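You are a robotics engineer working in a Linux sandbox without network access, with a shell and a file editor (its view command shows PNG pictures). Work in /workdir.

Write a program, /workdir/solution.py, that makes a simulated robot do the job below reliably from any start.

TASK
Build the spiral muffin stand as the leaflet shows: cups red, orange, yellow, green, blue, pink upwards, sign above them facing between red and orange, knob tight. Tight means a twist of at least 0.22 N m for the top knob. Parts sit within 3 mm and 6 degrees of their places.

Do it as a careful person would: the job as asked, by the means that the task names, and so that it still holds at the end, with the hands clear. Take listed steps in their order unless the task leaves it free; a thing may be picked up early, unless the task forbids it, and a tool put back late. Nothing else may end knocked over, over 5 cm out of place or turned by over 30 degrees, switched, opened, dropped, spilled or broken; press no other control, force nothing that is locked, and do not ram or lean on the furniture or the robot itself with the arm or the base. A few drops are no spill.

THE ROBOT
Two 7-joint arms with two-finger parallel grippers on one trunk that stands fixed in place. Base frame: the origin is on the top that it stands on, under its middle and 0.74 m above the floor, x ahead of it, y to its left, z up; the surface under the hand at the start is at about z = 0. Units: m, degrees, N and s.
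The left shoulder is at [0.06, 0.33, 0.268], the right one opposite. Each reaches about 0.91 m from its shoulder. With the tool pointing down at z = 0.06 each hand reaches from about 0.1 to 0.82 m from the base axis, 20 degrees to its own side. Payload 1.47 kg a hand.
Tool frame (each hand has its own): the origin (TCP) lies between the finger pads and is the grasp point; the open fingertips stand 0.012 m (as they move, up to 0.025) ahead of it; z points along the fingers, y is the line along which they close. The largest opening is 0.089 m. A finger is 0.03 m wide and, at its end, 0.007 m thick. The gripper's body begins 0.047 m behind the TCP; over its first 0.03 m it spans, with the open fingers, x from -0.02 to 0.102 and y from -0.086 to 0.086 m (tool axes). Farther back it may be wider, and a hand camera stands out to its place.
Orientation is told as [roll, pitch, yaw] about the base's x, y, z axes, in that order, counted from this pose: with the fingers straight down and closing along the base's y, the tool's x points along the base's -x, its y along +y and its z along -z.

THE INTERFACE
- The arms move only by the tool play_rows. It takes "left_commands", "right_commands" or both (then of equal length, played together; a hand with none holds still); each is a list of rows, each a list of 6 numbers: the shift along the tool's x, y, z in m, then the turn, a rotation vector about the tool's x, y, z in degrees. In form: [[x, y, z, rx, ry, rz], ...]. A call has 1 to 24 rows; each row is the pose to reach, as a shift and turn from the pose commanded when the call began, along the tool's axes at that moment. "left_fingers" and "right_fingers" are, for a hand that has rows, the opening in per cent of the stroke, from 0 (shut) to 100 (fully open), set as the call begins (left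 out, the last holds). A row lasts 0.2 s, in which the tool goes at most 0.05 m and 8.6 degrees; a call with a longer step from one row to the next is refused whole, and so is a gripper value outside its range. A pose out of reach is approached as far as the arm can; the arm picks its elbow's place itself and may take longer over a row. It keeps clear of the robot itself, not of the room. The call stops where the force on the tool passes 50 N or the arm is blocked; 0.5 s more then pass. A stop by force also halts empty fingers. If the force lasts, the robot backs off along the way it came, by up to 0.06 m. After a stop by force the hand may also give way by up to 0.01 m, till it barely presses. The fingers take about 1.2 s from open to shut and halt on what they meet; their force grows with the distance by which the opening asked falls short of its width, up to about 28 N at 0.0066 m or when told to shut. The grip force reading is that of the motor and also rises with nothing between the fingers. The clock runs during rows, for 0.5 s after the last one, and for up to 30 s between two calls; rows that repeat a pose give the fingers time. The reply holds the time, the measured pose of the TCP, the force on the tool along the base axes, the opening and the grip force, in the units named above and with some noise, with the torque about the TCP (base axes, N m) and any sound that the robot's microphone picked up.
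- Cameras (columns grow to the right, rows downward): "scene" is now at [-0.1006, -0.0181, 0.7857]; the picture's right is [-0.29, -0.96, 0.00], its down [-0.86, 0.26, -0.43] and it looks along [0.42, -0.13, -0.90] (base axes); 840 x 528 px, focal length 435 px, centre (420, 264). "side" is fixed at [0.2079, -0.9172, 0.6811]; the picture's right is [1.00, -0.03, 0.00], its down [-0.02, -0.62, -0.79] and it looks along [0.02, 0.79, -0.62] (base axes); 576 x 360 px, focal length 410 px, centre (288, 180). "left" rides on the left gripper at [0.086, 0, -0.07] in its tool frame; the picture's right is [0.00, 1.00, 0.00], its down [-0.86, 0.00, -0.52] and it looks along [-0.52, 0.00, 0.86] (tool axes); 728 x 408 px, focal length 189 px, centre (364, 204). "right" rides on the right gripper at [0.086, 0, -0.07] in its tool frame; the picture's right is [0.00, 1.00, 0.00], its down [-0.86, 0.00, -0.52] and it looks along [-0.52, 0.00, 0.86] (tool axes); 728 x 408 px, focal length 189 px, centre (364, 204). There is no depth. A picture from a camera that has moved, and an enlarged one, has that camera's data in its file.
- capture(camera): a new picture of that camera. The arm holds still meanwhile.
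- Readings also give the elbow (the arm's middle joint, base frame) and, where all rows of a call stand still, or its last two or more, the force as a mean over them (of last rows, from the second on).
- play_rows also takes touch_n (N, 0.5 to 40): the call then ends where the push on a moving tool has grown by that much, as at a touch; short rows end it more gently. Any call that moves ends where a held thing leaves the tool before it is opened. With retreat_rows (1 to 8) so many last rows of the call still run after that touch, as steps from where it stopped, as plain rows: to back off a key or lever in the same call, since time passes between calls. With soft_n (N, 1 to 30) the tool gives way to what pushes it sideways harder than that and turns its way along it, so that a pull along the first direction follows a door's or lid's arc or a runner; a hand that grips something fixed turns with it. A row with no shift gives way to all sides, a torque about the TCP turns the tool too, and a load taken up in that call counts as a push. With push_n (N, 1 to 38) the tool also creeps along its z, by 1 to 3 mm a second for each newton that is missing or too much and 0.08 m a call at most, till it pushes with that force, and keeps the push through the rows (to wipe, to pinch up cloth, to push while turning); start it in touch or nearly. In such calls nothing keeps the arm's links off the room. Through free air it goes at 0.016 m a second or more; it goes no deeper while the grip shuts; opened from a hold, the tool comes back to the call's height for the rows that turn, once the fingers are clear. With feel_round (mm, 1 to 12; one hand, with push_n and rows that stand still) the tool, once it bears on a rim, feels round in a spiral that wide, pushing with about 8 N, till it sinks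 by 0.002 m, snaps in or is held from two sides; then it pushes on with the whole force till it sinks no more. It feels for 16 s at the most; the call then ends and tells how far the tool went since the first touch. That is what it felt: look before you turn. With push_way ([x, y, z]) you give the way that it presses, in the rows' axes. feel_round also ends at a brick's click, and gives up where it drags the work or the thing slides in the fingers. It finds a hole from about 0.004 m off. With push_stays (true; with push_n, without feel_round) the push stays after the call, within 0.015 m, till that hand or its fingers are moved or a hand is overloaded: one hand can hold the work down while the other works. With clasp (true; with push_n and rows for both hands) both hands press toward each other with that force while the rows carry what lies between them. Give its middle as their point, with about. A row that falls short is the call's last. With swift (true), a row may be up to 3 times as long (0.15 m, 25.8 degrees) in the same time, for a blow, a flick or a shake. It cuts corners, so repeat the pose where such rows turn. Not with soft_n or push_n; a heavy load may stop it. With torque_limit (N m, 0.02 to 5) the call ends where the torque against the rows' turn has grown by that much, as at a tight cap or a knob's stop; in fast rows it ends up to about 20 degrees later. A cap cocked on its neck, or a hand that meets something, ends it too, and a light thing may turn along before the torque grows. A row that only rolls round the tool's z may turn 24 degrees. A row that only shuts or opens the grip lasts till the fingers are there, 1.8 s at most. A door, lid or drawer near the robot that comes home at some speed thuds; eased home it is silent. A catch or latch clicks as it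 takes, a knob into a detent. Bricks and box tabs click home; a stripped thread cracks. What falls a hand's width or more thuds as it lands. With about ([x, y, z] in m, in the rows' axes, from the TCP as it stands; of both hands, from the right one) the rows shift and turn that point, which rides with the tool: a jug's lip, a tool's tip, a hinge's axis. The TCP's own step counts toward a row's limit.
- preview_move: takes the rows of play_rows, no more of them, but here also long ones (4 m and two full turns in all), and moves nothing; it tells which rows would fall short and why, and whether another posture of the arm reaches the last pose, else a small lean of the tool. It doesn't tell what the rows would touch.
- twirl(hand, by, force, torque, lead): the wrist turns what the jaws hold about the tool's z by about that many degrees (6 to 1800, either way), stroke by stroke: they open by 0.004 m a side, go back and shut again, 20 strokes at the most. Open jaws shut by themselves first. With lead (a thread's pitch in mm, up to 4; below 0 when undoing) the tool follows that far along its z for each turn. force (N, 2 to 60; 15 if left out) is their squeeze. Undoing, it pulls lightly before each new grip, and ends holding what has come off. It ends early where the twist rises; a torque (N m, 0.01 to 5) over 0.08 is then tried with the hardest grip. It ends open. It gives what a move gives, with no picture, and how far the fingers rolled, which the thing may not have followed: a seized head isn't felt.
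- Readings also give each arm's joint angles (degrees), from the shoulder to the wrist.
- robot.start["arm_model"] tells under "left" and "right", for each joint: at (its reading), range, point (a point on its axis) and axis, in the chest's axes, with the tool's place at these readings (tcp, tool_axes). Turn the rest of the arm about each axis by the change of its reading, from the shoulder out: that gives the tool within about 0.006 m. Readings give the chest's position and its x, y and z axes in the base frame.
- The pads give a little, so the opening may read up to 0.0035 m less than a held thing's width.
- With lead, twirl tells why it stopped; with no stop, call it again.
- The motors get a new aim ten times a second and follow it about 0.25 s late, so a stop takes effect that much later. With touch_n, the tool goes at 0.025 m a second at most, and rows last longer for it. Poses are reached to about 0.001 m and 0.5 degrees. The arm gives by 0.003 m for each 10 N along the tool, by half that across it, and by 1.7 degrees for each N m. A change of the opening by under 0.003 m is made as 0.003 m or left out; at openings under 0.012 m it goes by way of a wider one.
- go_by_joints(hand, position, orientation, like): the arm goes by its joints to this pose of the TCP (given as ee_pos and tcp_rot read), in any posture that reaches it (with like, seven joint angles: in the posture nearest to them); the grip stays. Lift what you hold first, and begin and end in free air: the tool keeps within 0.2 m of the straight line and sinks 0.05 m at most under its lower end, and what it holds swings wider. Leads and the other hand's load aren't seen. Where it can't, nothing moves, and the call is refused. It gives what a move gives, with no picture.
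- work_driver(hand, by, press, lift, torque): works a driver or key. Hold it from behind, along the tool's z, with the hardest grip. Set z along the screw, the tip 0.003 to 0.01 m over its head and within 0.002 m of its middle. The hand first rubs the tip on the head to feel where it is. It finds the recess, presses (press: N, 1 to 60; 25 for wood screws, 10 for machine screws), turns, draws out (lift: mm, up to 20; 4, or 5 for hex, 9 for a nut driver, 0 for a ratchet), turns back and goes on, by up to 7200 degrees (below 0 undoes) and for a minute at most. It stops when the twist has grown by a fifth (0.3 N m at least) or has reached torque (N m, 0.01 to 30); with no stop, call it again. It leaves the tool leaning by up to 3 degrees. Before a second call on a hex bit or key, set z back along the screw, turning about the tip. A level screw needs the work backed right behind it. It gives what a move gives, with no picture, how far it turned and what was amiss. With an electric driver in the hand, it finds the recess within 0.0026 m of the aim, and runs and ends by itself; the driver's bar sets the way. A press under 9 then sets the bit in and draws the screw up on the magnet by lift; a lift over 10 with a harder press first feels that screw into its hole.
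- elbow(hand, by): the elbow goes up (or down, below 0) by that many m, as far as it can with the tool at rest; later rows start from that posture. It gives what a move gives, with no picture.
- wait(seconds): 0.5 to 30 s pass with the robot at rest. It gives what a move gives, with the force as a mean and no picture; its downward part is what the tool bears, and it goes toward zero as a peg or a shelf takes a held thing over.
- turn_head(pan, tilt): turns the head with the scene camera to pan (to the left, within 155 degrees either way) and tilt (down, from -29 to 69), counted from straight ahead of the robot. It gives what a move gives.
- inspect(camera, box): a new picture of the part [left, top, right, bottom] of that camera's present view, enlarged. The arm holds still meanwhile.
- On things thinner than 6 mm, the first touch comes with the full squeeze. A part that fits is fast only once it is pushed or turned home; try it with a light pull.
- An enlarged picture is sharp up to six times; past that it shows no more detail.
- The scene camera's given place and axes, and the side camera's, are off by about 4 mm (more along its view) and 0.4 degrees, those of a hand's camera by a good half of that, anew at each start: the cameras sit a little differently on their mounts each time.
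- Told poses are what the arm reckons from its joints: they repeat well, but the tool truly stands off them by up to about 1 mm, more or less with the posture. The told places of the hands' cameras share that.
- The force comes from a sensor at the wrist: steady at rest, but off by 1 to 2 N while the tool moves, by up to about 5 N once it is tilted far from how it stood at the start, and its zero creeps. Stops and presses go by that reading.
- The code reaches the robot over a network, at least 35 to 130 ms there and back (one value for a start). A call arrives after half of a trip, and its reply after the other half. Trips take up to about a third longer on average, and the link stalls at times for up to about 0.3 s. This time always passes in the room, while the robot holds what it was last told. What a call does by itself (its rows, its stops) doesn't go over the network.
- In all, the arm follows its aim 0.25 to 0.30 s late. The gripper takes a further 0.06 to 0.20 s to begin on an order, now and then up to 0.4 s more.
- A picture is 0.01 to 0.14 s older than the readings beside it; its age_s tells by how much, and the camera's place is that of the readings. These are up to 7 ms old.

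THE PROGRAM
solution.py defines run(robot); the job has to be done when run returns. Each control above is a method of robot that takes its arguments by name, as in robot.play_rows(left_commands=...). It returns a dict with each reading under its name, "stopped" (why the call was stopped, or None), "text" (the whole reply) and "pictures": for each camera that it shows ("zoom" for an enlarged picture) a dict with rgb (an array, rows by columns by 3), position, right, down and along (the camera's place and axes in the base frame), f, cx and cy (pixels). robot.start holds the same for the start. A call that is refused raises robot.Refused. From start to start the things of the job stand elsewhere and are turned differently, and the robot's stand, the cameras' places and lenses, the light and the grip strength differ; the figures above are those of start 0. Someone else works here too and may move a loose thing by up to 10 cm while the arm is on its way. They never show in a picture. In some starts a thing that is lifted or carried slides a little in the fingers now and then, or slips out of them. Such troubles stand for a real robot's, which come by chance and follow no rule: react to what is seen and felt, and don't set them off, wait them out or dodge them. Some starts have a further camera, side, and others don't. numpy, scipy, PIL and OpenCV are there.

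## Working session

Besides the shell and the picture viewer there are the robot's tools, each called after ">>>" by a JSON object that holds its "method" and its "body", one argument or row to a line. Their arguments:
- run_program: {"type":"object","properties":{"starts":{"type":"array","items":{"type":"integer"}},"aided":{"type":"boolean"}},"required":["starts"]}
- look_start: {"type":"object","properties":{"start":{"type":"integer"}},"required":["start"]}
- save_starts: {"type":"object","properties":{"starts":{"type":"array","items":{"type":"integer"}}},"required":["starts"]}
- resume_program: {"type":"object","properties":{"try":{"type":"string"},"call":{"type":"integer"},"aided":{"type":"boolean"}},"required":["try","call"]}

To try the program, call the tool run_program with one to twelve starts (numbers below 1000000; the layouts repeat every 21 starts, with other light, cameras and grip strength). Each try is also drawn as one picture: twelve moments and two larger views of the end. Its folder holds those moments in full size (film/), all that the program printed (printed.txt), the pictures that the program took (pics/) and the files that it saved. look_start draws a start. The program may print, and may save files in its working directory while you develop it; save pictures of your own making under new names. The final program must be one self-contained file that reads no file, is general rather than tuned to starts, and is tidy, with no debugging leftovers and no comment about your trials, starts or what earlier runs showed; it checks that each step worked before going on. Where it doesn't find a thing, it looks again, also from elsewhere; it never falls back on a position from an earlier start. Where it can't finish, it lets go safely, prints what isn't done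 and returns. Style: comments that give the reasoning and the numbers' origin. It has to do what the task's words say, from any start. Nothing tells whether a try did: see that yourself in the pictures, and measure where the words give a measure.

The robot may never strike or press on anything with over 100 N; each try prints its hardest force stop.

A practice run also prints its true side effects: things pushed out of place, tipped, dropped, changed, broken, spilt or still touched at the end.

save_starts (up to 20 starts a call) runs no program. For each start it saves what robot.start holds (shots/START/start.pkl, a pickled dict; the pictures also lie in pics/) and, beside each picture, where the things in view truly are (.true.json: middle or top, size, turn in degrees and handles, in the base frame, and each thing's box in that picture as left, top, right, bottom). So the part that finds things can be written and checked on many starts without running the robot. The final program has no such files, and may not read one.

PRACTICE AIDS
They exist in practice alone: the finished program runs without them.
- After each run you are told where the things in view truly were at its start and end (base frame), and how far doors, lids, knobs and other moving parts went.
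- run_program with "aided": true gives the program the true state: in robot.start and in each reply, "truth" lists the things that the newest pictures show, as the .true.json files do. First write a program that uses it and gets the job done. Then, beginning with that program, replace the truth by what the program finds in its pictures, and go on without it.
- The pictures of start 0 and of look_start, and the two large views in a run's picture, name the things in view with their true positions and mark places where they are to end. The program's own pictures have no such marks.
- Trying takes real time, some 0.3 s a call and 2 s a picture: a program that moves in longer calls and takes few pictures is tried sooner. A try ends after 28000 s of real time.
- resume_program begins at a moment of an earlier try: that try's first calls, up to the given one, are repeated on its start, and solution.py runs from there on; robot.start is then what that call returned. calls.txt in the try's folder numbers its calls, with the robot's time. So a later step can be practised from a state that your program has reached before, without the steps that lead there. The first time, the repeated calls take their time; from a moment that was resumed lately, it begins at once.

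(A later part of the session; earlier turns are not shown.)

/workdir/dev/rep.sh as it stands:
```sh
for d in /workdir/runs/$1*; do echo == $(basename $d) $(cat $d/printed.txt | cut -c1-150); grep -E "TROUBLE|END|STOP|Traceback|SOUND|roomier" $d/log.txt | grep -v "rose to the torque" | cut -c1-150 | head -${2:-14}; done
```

>>> {"method": "run_program", "body": {
  "starts": [190,191,193,194,198,200,202,203,204,206,208,210]
}}

```text
start 190: the program ran to its end; ended at 1665 s after 1020 calls; force stops 0; side effects: none; picture: runs/043_start190/film.png
truly, at the start (base frame, m): stand foot middle [0.207, 0.255, 0.122], turned -89.0 degrees; thick collar middle [0.41, 0.411, 0.009], turned -94.0 degrees; stand arm middle [0.086, 0.437, 0.013], turned -168.0 degrees; red muffin cup middle [0.258, -0.02, 0.014], turned -79.0 degrees; stand arm middle [0.032, 0.184, 0.013], turned -134.0 degrees; orange muffin cup middle [0.383, 0.537, 0.014], turned -88.0 degrees; stand arm middle [0.333, 0.339, 0.013], turned 81.0 degrees; yellow muffin cup middle [0.356, -0.044, 0.014], turned -83.0 degrees; stand arm middle [0.318, -0.125, 0.013], turned -166.0 degrees; green muffin cup middle [0.109, 0.544, 0.014], turned -96.0 degrees; stand arm middle [0.447, 0.034, 0.013], turned -60.0 degrees; blue muffin cup middle [0.086, 0.065, 0.014], turned -102.0 degrees; stand arm middle [0.205, 0.073, 0.013], turned -163.0 degrees; pink muffin cup middle [0.284, 0.486, 0.014], turned -109.0 degrees; name sign middle [0.376, 0.171, 0.013], turned -132.0 degrees; thin collar middle [0.395, 0.296, 0.004], turned 159.0 degrees
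truly, at the end (base frame, m): stand foot middle [0.231, 0.24, 0.122], turned -115.0 degrees; thick collar middle [0.231, 0.24, 0.031], turned 5.0 degrees; stand arm middle [0.207, 0.274, 0.156], turned 125.0 degrees; red muffin cup middle [0.195, 0.164, 0.061], turned -134.0 degrees; stand arm middle [0.19, 0.237, 0.182], turned -175.0 degrees; orange muffin cup middle [0.281, 0.172, 0.087], turned 162.0 degrees; stand arm middle [0.272, 0.245, 0.104], turned 6.0 degrees; yellow muffin cup middle [0.315, 0.249, 0.113], turned -48.0 degrees; stand arm middle [0.248, 0.278, 0.13], turned 65.0 degrees; green muffin cup middle [0.267, 0.318, 0.138], turned -165.0 degrees; stand arm middle [0.213, 0.203, 0.053], turned -115.0 degrees; blue muffin cup middle [0.183, 0.31, 0.164], turned -66.0 degrees; stand arm middle [0.256, 0.207, 0.079], turned -54.0 degrees; pink muffin cup middle [0.147, 0.233, 0.19], turned 135.0 degrees; name sign middle [0.232, 0.239, 0.208], turned 5.0 degrees; thin collar middle [0.231, 0.24, 0.224], turned -175.0 degrees
The muffin stand is built.

start 191: the program ran to its end; ended at 1252 s after 822 calls; force stops 0; side effects: none; picture: runs/043_start191/film.png
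truly, at the start (base frame, m): stand foot middle [0.267, -0.195, 0.122], turned -94.0 degrees; thick collar middle [0.521, -0.289, 0.009], turned 164.0 degrees; stand arm middle [0.076, 0.095, 0.013], turned 159.0 degrees; red muffin cup middle [0.311, -0.532, 0.014], turned -86.0 degrees; stand arm middle [0.286, -0.025, 0.013], turned -106.0 degrees; orange muffin cup middle [0.456, 0.045, 0.014], turned -71.0 degrees; stand arm middle [0.24, 0.185, 0.013], turned -178.0 degrees; yellow muffin cup middle [0.519, -0.416, 0.014], turned -37.0 degrees; stand arm middle [0.208, -0.383, 0.013], turned -160.0 degrees; green muffin cup middle [0.203, 0.041, 0.014], turned -106.0 degrees; stand arm middle [0.083, -0.197, 0.013], turned 134.0 degrees; blue muffin cup middle [0.086, -0.468, 0.014], turned -110.0 degrees; stand arm middle [0.459, -0.15, 0.013], turned 117.0 degrees; pink muffin cup middle [0.358, 0.128, 0.014], turned -104.0 degrees; name sign middle [0.339, -0.37, 0.013], turned -64.0 degrees; thin collar middle [0.353, -0.046, 0.004], turned 100.0 degrees
truly, at the end (base frame, m): stand foot middle [0.267, -0.194, 0.122], turned -94.0 degrees; thick collar middle [0.268, -0.194, 0.031], turned -153.0 degrees; stand arm middle [0.27, -0.153, 0.105], turned 86.0 degrees; red muffin cup middle [0.338, -0.241, 0.061], turned 180.0 degrees; stand arm middle [0.302, -0.217, 0.053], turned -33.0 degrees; orange muffin cup middle [0.343, -0.157, 0.087], turned 15.0 degrees; stand arm middle [0.23, -0.213, 0.156], turned -154.0 degrees; yellow muffin cup middle [0.272, -0.11, 0.113], turned 19.0 degrees; stand arm middle [0.233, -0.172, 0.13], turned 146.0 degrees; green muffin cup middle [0.196, -0.147, 0.138], turned -79.0 degrees; stand arm middle [0.265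, -0.236, 0.182], turned -94.0 degrees; blue muffin cup middle [0.191, -0.232, 0.164], turned 66.0 degrees; stand arm middle [0.304, -0.176, 0.079], turned 27.0 degrees; pink muffin cup middle [0.262, -0.279, 0.19], turned -109.0 degrees; name sign middle [0.269, -0.194, 0.208], turned 86.0 degrees; thin collar middle [0.268, -0.194, 0.225], turned 86.0 degrees
The muffin stand is built.

start 193: the program ran to its end; ended at 1263 s after 811 calls; force stops 0; side effects: none; picture: runs/043_start193/film.png
truly, at the start (base frame, m): stand foot middle [0.287, 0.136, 0.122], turned -88.0 degrees; thick collar middle [0.192, 0.287, 0.009], turned -58.0 degrees; stand arm middle [0.127, -0.001, 0.013], turned 110.0 degrees; red muffin cup middle [0.303, -0.206, 0.014], turned -101.0 degrees; stand arm middle [0.457, 0.252, 0.013], turned 98.0 degrees; orange muffin cup middle [0.452, 0.419, 0.014], turned 89.0 degrees; stand arm middle [0.45, 0.109, 0.013], turned -20.0 degrees; yellow muffin cup middle [0.527, -0.187, 0.014], turned 62.0 degrees; stand arm middle [0.225, -0.079, 0.013], turned -50.0 degrees; green muffin cup middle [0.281, 0.281, 0.014], turned -54.0 degrees; stand arm middle [0.145, -0.205, 0.013], turned -108.0 degrees; blue muffin cup middle [0.223, -0.193, 0.014], turned -90.0 degrees; stand arm middle [0.091, 0.175, 0.013], turned 24.0 degrees; pink muffin cup middle [0.368, 0.414, 0.014], turned -72.0 degrees; name sign middle [0.506, -0.068, 0.013], turned -134.0 degrees; thin collar middle [0.435, 0.025, 0.004], turned -117.0 degrees
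truly, at the end (base frame, m): stand foot middle [0.286, 0.136, 0.122], turned -89.0 degrees; thick collar middle [0.286, 0.136, 0.031], turned 151.0 degrees; stand arm middle [0.322, 0.158, 0.13], turned 31.0 degrees; red muffin cup middle [0.213, 0.093, 0.061], turned 125.0 degrees; stand arm middle [0.285, 0.178, 0.156], turned 91.0 degrees; orange muffin cup middle [0.287, 0.052, 0.087], turned -30.0 degrees; stand arm middle [0.287, 0.095, 0.079], turned -89.0 degrees; yellow muffin cup middle [0.36, 0.095, 0.113], turned 47.0 degrees; stand arm middle [0.251, 0.115, 0.053], turned -149.0 degrees; green muffin cup middle [0.359, 0.179, 0.138], turned -69.0 degrees; stand arm middle [0.322, 0.116, 0.105], turned -29.0 degrees; blue muffin cup middle [0.285, 0.221, 0.164], turned -45.0 degrees; stand arm middle [0.25, 0.156, 0.182], turned 151.0 degrees; pink muffin cup middle [0.212, 0.177, 0.19], turned -133.0 degrees; name sign middle [0.286, 0.135, 0.208], turned -29.0 degrees; thin collar middle [0.286, 0.136, 0.224], turned -89.0 degrees
The muffin stand is built.

start 194: the program ran to its end; ended at 1266 s after 808 calls; force stops 0; side effects: none; picture: runs/043_start194/film.png
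truly, at the start (base frame, m): stand foot middle [0.261, -0.014, 0.122], turned -93.0 degrees; thick collar middle [0.052, 0.131, 0.009], turned -134.0 degrees; stand arm middle [0.039, 0.233, 0.013], turned -179.0 degrees; red muffin cup middle [0.195, -0.189, 0.014], turned -123.0 degrees; stand arm middle [0.146, 0.157, 0.013], turned 75.0 degrees; orange muffin cup middle [0.421, 0.346, 0.014], turned 179.0 degrees; stand arm middle [0.338, 0.181, 0.013], turned 108.0 degrees; yellow muffin cup middle [0.496, -0.167, 0.014], turned 156.0 degrees; stand arm middle [0.536, -0.047, 0.013], turned 73.0 degrees; green muffin cup middle [0.233, 0.313, 0.014], turned -89.0 degrees; stand arm middle [0.121, -0.187, 0.013], turned 88.0 degrees; blue muffin cup middle [0.183, -0.296, 0.014], turned -96.0 degrees; stand arm middle [0.425, 0.048, 0.013], turned -34.0 degrees; pink muffin cup middle [0.33, 0.288, 0.014], turned -101.0 degrees; name sign middle [0.365, -0.165, 0.013], turned -101.0 degrees; thin collar middle [0.44, 0.224, 0.004], turned -101.0 degrees
truly, at the end (base frame, m): stand foot middle [0.261, -0.014, 0.122], turned -93.0 degrees; thick collar middle [0.26, -0.013, 0.031], turned -153.0 degrees; stand arm middle [0.258, -0.055, 0.182], turned -94.0 degrees; red muffin cup middle [0.332, -0.059, 0.061], turned -110.0 degrees; stand arm middle [0.263, 0.028, 0.104], turned 87.0 degrees; orange muffin cup middle [0.336, 0.026, 0.087], turned -79.0 degrees; stand arm middle [0.297, 0.005, 0.079], turned 27.0 degrees; yellow muffin cup middle [0.265, 0.071, 0.113], turned -147.0 degrees; stand arm middle [0.226, 0.009, 0.13], turned 147.0 degrees; green muffin cup middle [0.19, 0.033, 0.138], turned -121.0 degrees; stand arm middle [0.224, -0.032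, 0.156], turned -154.0 degrees; blue muffin cup middle [0.185, -0.051, 0.164], turned 97.0 degrees; stand arm middle [0.295, -0.036, 0.053], turned -33.0 degrees; pink muffin cup middle [0.255, -0.098, 0.19], turned -134.0 degrees; name sign middle [0.262, -0.014, 0.208], turned 86.0 degrees; thin collar middle [0.261, -0.013, 0.224], turned -94.0 degrees
The muffin stand is built.

start 198: the program ran to its end; ended at 1421 s after 959 calls; force stops 0; side effects: none; picture: runs/043_start198/film.png
truly, at the start (base frame, m): stand foot middle [0.285, -0.198, 0.122], turned -92.0 degrees; thick collar middle [0.32, 0.168, 0.009], turned 0.0 degrees; stand arm middle [0.207, -0.026, 0.013], turned 87.0 degrees; red muffin cup middle [0.308, -0.545, 0.014], turned -58.0 degrees; stand arm middle [0.08, 0.184, 0.013], turned -174.0 degrees; orange muffin cup middle [0.459, 0.05, 0.014], turned 62.0 degrees; stand arm middle [0.347, -0.042, 0.013], turned -138.0 degrees; yellow muffin cup middle [0.277, -0.4, 0.014], turned -98.0 degrees; stand arm middle [0.107, -0.066, 0.013], turned 107.0 degrees; green muffin cup middle [0.205, 0.087, 0.014], turned -66.0 degrees; stand arm middle [0.132, -0.191, 0.013], turned 135.0 degrees; blue muffin cup middle [0.129, -0.481, 0.014], turned -79.0 degrees; stand arm middle [0.158, -0.403, 0.013], turned 170.0 degrees; pink muffin cup middle [0.337, 0.06, 0.014], turned -90.0 degrees; name sign middle [0.46, -0.394, 0.013], turned -49.0 degrees; thin collar middle [0.462, -0.072, 0.004], turned -22.0 degrees
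truly, at the end (base frame, m): stand foot middle [0.285, -0.198, 0.122], turned -92.0 degrees; thick collar middle [0.285, -0.198, 0.031], turned 148.0 degrees; stand arm middle [0.321, -0.179, 0.079], turned 28.0 degrees; red muffin cup middle [0.356, -0.243, 0.061], turned -136.0 degrees; stand arm middle [0.25, -0.176, 0.13], turned 148.0 degrees; orange muffin cup middle [0.36, -0.158, 0.087], turned 14.0 degrees; stand arm middle [0.286, -0.157, 0.105], turned 88.0 degrees; yellow muffin cup middle [0.288, -0.114, 0.113], turned 4.0 degrees; stand arm middle [0.283, -0.239, 0.182], turned -92.0 degrees; green muffin cup middle [0.213, -0.153, 0.138], turned -106.0 degrees; stand arm middle [0.32, -0.22, 0.053], turned -32.0 degrees; blue muffin cup middle [0.21, -0.237, 0.164], turned -50.0 degrees; stand arm middle [0.248, -0.217, 0.156], turned -152.0 degrees; pink muffin cup middle [0.282, -0.282, 0.19], turned -138.0 degrees; name sign middle [0.287, -0.198, 0.208], turned 87.0 degrees; thin collar middle [0.285, -0.198, 0.224], turned -32.0 degrees
The muffin stand is built.

start 200: the program ran to its end; ended at 1401 s after 867 calls; force stops 0; side effects: none; picture: runs/043_start200/film.png
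truly, at the start (base frame, m): stand foot middle [0.303, -0.075, 0.122], turned -90.0 degrees; thick collar middle [0.422, 0.115, 0.009], turned 172.0 degrees; stand arm middle [0.053, 0.127, 0.013], turned 66.0 degrees; red muffin cup middle [0.281, -0.311, 0.014], turned -107.0 degrees; stand arm middle [0.127, -0.151, 0.013], turned -72.0 degrees; orange muffin cup middle [0.443, 0.241, 0.014], turned -18.0 degrees; stand arm middle [0.219, 0.098, 0.013], turned 154.0 degrees; yellow muffin cup middle [0.323, -0.423, 0.014], turned -92.0 degrees; stand arm middle [0.471, -0.157, 0.013], turned -92.0 degrees; green muffin cup middle [0.157, 0.207, 0.014], turned -96.0 degrees; stand arm middle [0.136, -0.514, 0.013], turned -164.0 degrees; blue muffin cup middle [0.177, -0.378, 0.014], turned -95.0 degrees; stand arm middle [0.264, -0.223, 0.013], turned 174.0 degrees; pink muffin cup middle [0.336, 0.211, 0.014], turned -90.0 degrees; name sign middle [0.46, -0.278, 0.013], turned -111.0 degrees; thin collar middle [0.489, 0.144, 0.004], turned 51.0 degrees
truly, at the end (base frame, m): stand foot middle [0.303, -0.075, 0.122], turned -90.0 degrees; thick collar middle [0.303, -0.074, 0.031], turned 151.0 degrees; stand arm middle [0.267, -0.096, 0.156], turned -150.0 degrees; red muffin cup middle [0.376, -0.117, 0.061], turned -120.0 degrees; stand arm middle [0.267, -0.054, 0.13], turned 150.0 degrees; orange muffin cup middle [0.376, -0.032, 0.087], turned 58.0 degrees; stand arm middle [0.303, -0.033, 0.104], turned 90.0 degrees; yellow muffin cup middle [0.303, 0.01, 0.113], turned -61.0 degrees; stand arm middle [0.339, -0.095, 0.053], turned -30.0 degrees; green muffin cup middle [0.229, -0.033, 0.138], turned 55.0 degrees; stand arm middle [0.303,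 -0.116, 0.182], turned -90.0 degrees; blue muffin cup middle [0.23, -0.118, 0.164], turned 70.0 degrees; stand arm middle [0.339, -0.054, 0.079], turned 30.0 degrees; pink muffin cup middle [0.304, -0.16, 0.19], turned -166.0 degrees; name sign middle [0.305, -0.074, 0.207], turned 90.0 degrees; thin collar middle [0.304, -0.074, 0.224], turned 30.0 degrees
The muffin stand is built.

start 202: the program ran to its end; ended at 1185 s after 776 calls; force stops 0; side effects: none; picture: runs/043_start202/film.png
truly, at the start (base frame, m): stand foot middle [0.285, -0.043, 0.122], turned -83.0 degrees; thick collar middle [0.115, -0.102, 0.009], turned -44.0 degrees; stand arm middle [0.418, 0.023, 0.013], turned 88.0 degrees; red muffin cup middle [0.305, -0.363, 0.014], turned -97.0 degrees; stand arm middle [0.173, 0.125, 0.013], turned 78.0 degrees; orange muffin cup middle [0.476, 0.144, 0.014], turned -75.0 degrees; stand arm middle [0.366, 0.139, 0.013], turned -2.0 degrees; yellow muffin cup middle [0.457, -0.292, 0.014], turned -108.0 degrees; stand arm middle [0.029, -0.144, 0.013], turned 63.0 degrees; green muffin cup middle [0.205, 0.274, 0.014], turned -103.0 degrees; stand arm middle [0.491, -0.004, 0.013], turned -88.0 degrees; blue muffin cup middle [0.201, -0.338, 0.014], turned -86.0 degrees; stand arm middle [0.188, -0.221, 0.013], turned -93.0 degrees; pink muffin cup middle [0.39, 0.22, 0.014], turned -77.0 degrees; name sign middle [0.32, -0.218, 0.013], turned -56.0 degrees; thin collar middle [0.365, 0.325, 0.004], turned -108.0 degrees
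truly, at the end (base frame, m): stand foot middle [0.285, -0.043, 0.122], turned -83.0 degrees; thick collar middle [0.285, -0.043, 0.031], turned 37.0 degrees; stand arm middle [0.28, -0.002, 0.105], turned 97.0 degrees; red muffin cup middle [0.363, -0.075, 0.061], turned 106.0 degrees; stand arm middle [0.323, -0.059, 0.053], turned -23.0 degrees; orange muffin cup middle [0.353, 0.009, 0.087], turned 23.0 degrees; stand arm middle [0.318, -0.018, 0.079], turned 37.0 degrees; yellow muffin cup middle [0.274, 0.041, 0.113], turned -40.0 degrees; stand arm middle [0.29, -0.084, 0.182], turned -84.0 degrees; green muffin cup middle [0.207, -0.01, 0.138], turned -170.0 degrees; stand arm middle [0.247, -0.027, 0.13], turned 157.0 degrees; blue muffin cup middle [0.217, -0.093, 0.164], turned 26.0 degrees; stand arm middle [0.252, -0.068, 0.156], turned -144.0 degrees; pink muffin cup middle [0.295, -0.127, 0.19], turned -115.0 degrees; name sign middle [0.287, -0.042, 0.208], turned 96.0 degrees; thin collar middle [0.285, -0.042, 0.224], turned -144.0 degrees
The muffin stand is built.

start 203: the program ran to its end; ended at 1292 s after 819 calls; force stops 0; side effects: none; picture: runs/043_start203/film.png
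truly, at the start (base frame, m): stand foot middle [0.289, -0.201, 0.122], turned -90.0 degrees; thick collar middle [0.431, 0.153, 0.009], turned 94.0 degrees; stand arm middle [0.116, -0.036, 0.013], turned 14.0 degrees; red muffin cup middle [0.321, -0.505, 0.014], turned -81.0 degrees; stand arm middle [0.168, -0.173, 0.013], turned 90.0 degrees; orange muffin cup middle [0.411, 0.068, 0.014], turned -117.0 degrees; stand arm middle [0.279, -0.033, 0.013], turned 68.0 degrees; yellow muffin cup middle [0.401, -0.509, 0.014], turned -92.0 degrees; stand arm middle [0.202, -0.398, 0.013], turned 150.0 degrees; green muffin cup middle [0.213, 0.134, 0.014], turned 71.0 degrees; stand arm middle [0.495, -0.482, 0.013], turned -52.0 degrees; blue muffin cup middle [0.083, -0.447, 0.014], turned -60.0 degrees; stand arm middle [0.323, -0.37, 0.013], turned -94.0 degrees; pink muffin cup middle [0.317, 0.134, 0.014], turned -109.0 degrees; name sign middle [0.467, -0.289, 0.013], turned -94.0 degrees; thin collar middle [0.467, -0.031, 0.004], turned -77.0 degrees
truly, at the end (base frame, m): stand foot middle [0.289, -0.201, 0.122], turned -90.0 degrees; thick collar middle [0.289, -0.201, 0.031], turned 150.0 degrees; stand arm middle [0.289, -0.242, 0.182], turned -91.0 degrees; red muffin cup middle [0.363, -0.243, 0.061], turned -127.0 degrees; stand arm middle [0.325, -0.222, 0.053], turned -30.0 degrees; orange muffin cup middle [0.363, -0.159, 0.087], turned -27.0 degrees; stand arm middle [0.29, -0.16, 0.104], turned 89.0 degrees; yellow muffin cup middle [0.29, -0.117, 0.113], turned -3.0 degrees; stand arm middle [0.254, -0.18, 0.13], turned 149.0 degrees; green muffin cup middle [0.216, -0.158, 0.138], turned 146.0 degrees; stand arm middle [0.325, -0.18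, 0.079], turned 30.0 degrees; blue muffin cup middle [0.215, -0.243, 0.164], turned -46.0 degrees; stand arm middle [0.253, -0.221, 0.156], turned -151.0 degrees; pink muffin cup middle [0.288, -0.286, 0.19], turned -110.0 degrees; name sign middle [0.291, -0.201, 0.208], turned 89.0 degrees; thin collar middle [0.29, -0.201, 0.224], turned -91.0 degrees
The muffin stand is built.

start 204: the program ran to its end; ended at 1163 s after 807 calls; force stops 0; side effects: none; picture: runs/043_start204/film.png
truly, at the start (base frame, m): stand foot middle [0.29, 0.1, 0.122], turned -90.0 degrees; thick collar middle [0.251, 0.302, 0.009], turned -71.0 degrees; stand arm middle [0.112, 0.509, 0.013], turned 92.0 degrees; red muffin cup middle [0.308, -0.192, 0.014], turned -82.0 degrees; stand arm middle [0.374, 0.276, 0.013], turned 106.0 degrees; orange muffin cup middle [0.463, 0.417, 0.014], turned -165.0 degrees; stand arm middle [0.455, 0.293, 0.013], turned 108.0 degrees; yellow muffin cup middle [0.466, -0.196, 0.014], turned -57.0 degrees; stand arm middle [0.186, -0.068, 0.013], turned -135.0 degrees; green muffin cup middle [0.19, 0.432, 0.014], turned -87.0 degrees; stand arm middle [0.163, 0.225, 0.013], turned 180.0 degrees; blue muffin cup middle [0.179, -0.214, 0.014], turned -92.0 degrees; stand arm middle [0.507, -0.08, 0.013], turned 52.0 degrees; pink muffin cup middle [0.328, 0.391, 0.014], turned -101.0 degrees; name sign middle [0.399, -0.066, 0.013], turned -147.0 degrees; thin collar middle [0.294, 0.482, 0.004], turned -54.0 degrees
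truly, at the end (base frame, m): stand foot middle [0.29, 0.1, 0.122], turned -90.0 degrees; thick collar middle [0.29, 0.1, 0.031], turned -31.0 degrees; stand arm middle [0.254, 0.121, 0.182], turned 150.0 degrees; red muffin cup middle [0.216, 0.059, 0.061], turned 126.0 degrees; stand arm middle [0.326, 0.079, 0.104], turned -30.0 degrees; orange muffin cup middle [0.289, 0.015, 0.087], turned 44.0 degrees; stand arm middle [0.326, 0.121, 0.13], turned 30.0 degrees; yellow muffin cup middle [0.364, 0.057, 0.113], turned -58.0 degrees; stand arm middle [0.254, 0.08, 0.053], turned -151.0 degrees; green muffin cup middle [0.364, 0.142, 0.138], turned -59.0 degrees; stand arm middle [0.29, 0.142, 0.156], turned 90.0 degrees; blue muffin cup middle [0.291, 0.185, 0.164], turned -77.0 degrees; stand arm middle [0.29, 0.059, 0.079], turned -91.0 degrees; pink muffin cup middle [0.217, 0.142, 0.19], turned -146.0 degrees; name sign middle [0.29, 0.098, 0.207], turned -30.0 degrees; thin collar middle [0.29, 0.1, 0.224], turned -91.0 degrees
The muffin stand is built.

start 206: the program ran to its end; ended at 1281 s after 824 calls; force stops 0; side effects: none; picture: runs/043_start206/film.png
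truly, at the start (base frame, m): stand foot middle [0.29, -0.05, 0.122], turned -90.0 degrees; thick collar middle [0.111, -0.032, 0.009], turned 71.0 degrees; stand arm middle [0.181, 0.119, 0.013], turned 34.0 degrees; red muffin cup middle [0.3, -0.334, 0.014], turned -84.0 degrees; stand arm middle [0.445, 0.047, 0.013], turned 122.0 degrees; orange muffin cup middle [0.452, 0.296, 0.014], turned -44.0 degrees; stand arm middle [0.324, 0.116, 0.013], turned -44.0 degrees; yellow muffin cup middle [0.405, -0.248, 0.014], turned -97.0 degrees; stand arm middle [0.162, -0.211, 0.013], turned 124.0 degrees; green muffin cup middle [0.119, 0.223, 0.014], turned -67.0 degrees; stand arm middle [0.312, -0.216, 0.013], turned 89.0 degrees; blue muffin cup middle [0.193, -0.335, 0.014], turned -123.0 degrees; stand arm middle [0.327, -0.432, 0.013], turned 174.0 degrees; pink muffin cup middle [0.336, 0.281, 0.014], turned -119.0 degrees; name sign middle [0.489, -0.196, 0.013], turned -83.0 degrees; thin collar middle [0.498, -0.084, 0.004], turned -129.0 degrees
truly, at the end (base frame, m): stand foot middle [0.29, -0.05, 0.122], turned -90.0 degrees; thick collar middle [0.29, -0.05, 0.031], turned 30.0 degrees; stand arm middle [0.326, -0.029, 0.079], turned 30.0 degrees; red muffin cup middle [0.363, -0.092, 0.061], turned -158.0 degrees; stand arm middle [0.29, -0.009, 0.105], turned 90.0 degrees; orange muffin cup middle [0.363, -0.008, 0.087], turned 121.0 degrees; stand arm middle [0.326, -0.071, 0.053], turned -30.0 degrees; yellow muffin cup middle [0.29, 0.034, 0.113], turned -80.0 degrees; stand arm middle [0.254, -0.03, 0.13], turned 150.0 degrees; green muffin cup middle [0.216, -0.008, 0.138], turned 108.0 degrees; stand arm middle [0.254, -0.071, 0.156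], turned -150.0 degrees; blue muffin cup middle [0.217, -0.093, 0.164], turned 42.0 degrees; stand arm middle [0.29, -0.091, 0.182], turned -90.0 degrees; pink muffin cup middle [0.29, -0.135, 0.19], turned -120.0 degrees; name sign middle [0.292, -0.05, 0.208], turned 90.0 degrees; thin collar middle [0.29, -0.05, 0.225], turned -90.0 degrees
The muffin stand is built.

start 208: the program ran to its end; ended at 1185 s after 795 calls; force stops 0; side effects: none; picture: runs/043_start208/film.png
truly, at the start (base frame, m): stand foot middle [0.268, -0.116, 0.122], turned -81.0 degrees; thick collar middle [0.39, 0.262, 0.009], turned 81.0 degrees; stand arm middle [0.196, 0.086, 0.013], turned -84.0 degrees; red muffin cup middle [0.3, -0.389, 0.014], turned -82.0 degrees; stand arm middle [0.079, 0.027, 0.013], turned -93.0 degrees; orange muffin cup middle [0.403, 0.052, 0.014], turned -71.0 degrees; stand arm middle [0.289, 0.067, 0.013], turned 60.0 degrees; yellow muffin cup middle [0.386, -0.43, 0.014], turned -103.0 degrees; stand arm middle [0.265, -0.276, 0.013], turned -38.0 degrees; green muffin cup middle [0.214, 0.197, 0.014], turned -83.0 degrees; stand arm middle [0.095, -0.164, 0.013], turned 143.0 degrees; blue muffin cup middle [0.184, -0.382, 0.014], turned -80.0 degrees; stand arm middle [0.483, -0.38, 0.013], turned -115.0 degrees; pink muffin cup middle [0.394, 0.144, 0.014], turned -104.0 degrees; name sign middle [0.36, -0.276, 0.013], turned -102.0 degrees; thin collar middle [0.417, -0.035, 0.004], turned 78.0 degrees
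truly, at the end (base frame, m): stand foot middle [0.269, -0.116, 0.122], turned -81.0 degrees; thick collar middle [0.269, -0.116, 0.031], turned 99.0 degrees; stand arm middle [0.261, -0.075, 0.105], turned 100.0 degrees; red muffin cup middle [0.348, -0.146, 0.061], turned -102.0 degrees; stand arm middle [0.275, -0.157, 0.182], turned -81.0 degrees; orange muffin cup middle [0.334, -0.063, 0.087], turned -136.0 degrees; stand arm middle [0.3, -0.09, 0.079], turned 40.0 degrees; yellow muffin cup middle [0.254, -0.032, 0.113], turned -17.0 degrees; stand arm middle [0.236, -0.143, 0.156], turned -141.0 degrees; green muffin cup middle [0.189, -0.086, 0.138], turned -13.0 degrees; stand arm middle [0.23, -0.102, 0.13], turned 159.0 degrees; blue muffin cup middle [0.203, -0.17, 0.164], turned -101.0 degrees; stand arm middle [0.307, -0.131, 0.053], turned -20.0 degrees; pink muffin cup middle [0.282, -0.2, 0.19], turned -155.0 degrees; name sign middle [0.27, -0.116, 0.208], turned 99.0 degrees; thin collar middle [0.269, -0.116, 0.224], turned 39.0 degrees
The muffin stand is built.

start 210: the simulator could not run this start; take another
```

```bash
cd /workdir && sh dev/rep.sh 043 2>&1 | cut -c1-220 | head -150
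```

```text
== 043_start190 The muffin stand is built.
  70.1 #64 roomier 0.03227 0.0774 0.01914 0.01135 <232.1 240.2 0.0 y-114.4 l0.0>
 243.3 #155    STOP play_rows stopped in row 4 (left hand): the held thing left the tool; the commanded pose is now the measured one
 243.3 #155 TROUBLE the thick collar slipped out of the fingers
 715.2 #471 TROUBLE the arm is not seen in the fingers as it was gripped
 803.8 #521 TROUBLE the arm is not seen in the fingers as it was gripped
1664.6 #1020 END real 2717 s
== 043_start191 The muffin stand is built.
 180.7 #131 TROUBLE the arm does not lie as it was seen
1252.1 #822 END real 2251 s
== 043_start193 The muffin stand is built.
1262.8 #811 END real 2201 s
== 043_start194 The muffin stand is built.
1266.2 #808 END real 2327 s
== 043_start198 The muffin stand is built.
 766.0 #561 TROUBLE the green cup does not go onto its peg
 879.2 #640 TROUBLE the green cup is not seen in its place
1421.0 #959 END real 2451 s
== 043_start200 The muffin stand is built.
 413.1 #280 TROUBLE the arm does not lie as it was seen
1400.7 #867 END real 2343 s
== 043_start202 The muffin stand is built.
1185.1 #776 END real 2176 s
== 043_start203 The muffin stand is built.
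1292.2 #819 END real 2239 s
== 043_start204 The muffin stand is built.
1163.2 #807 END real 2064 s
== 043_start206 The muffin stand is built.
 110.9 #82    STOP play_rows stopped in row 4 (left hand): the held thing left the tool; the commanded pose is now the measured one
 110.9 #82 TROUBLE the thick collar slipped out of the fingers
1280.7 #824 END real 2272 s
== 043_start208 The muffin stand is built.
1185.0 #795 END real 2209 s
== 043_start210
  33.2 #33 TROUBLE the stand has been moved
```

```bash
cd /workdir && cat dev/rep.sh; ls runs | tail -20; wc -l src/*.py
```

```text
for d in /workdir/runs/$1*; do echo == $(basename $d) $(cat $d/printed.txt | cut -c1-150); grep -E "TROUBLE|END|STOP|Traceback|SOUND|roomier" $d/log.txt | grep -v "rose to the torque" | cut -c1-150 | head -${2:-14}; done
040_start77
040_start81
040_start82
041_start48
041_start52
041_start66
041_start70
042_start70
043_start190
043_start191
043_start193
043_start194
043_start198
043_start200
043_start202
043_start203
043_start204
043_start206
043_start208
043_start210
   100 src/a_base.py
    94 src/b_shape.py
   204 src/c_parts.py
   124 src/d_arm.py
   248 src/e_room.py
   124 src/f_view.py
   207 src/f_yfind.py
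   118 src/g_rig.py
   212 src/h_eyes.py
   299 src/i_plan.py
   451 src/j_job.py
  2181 total
```

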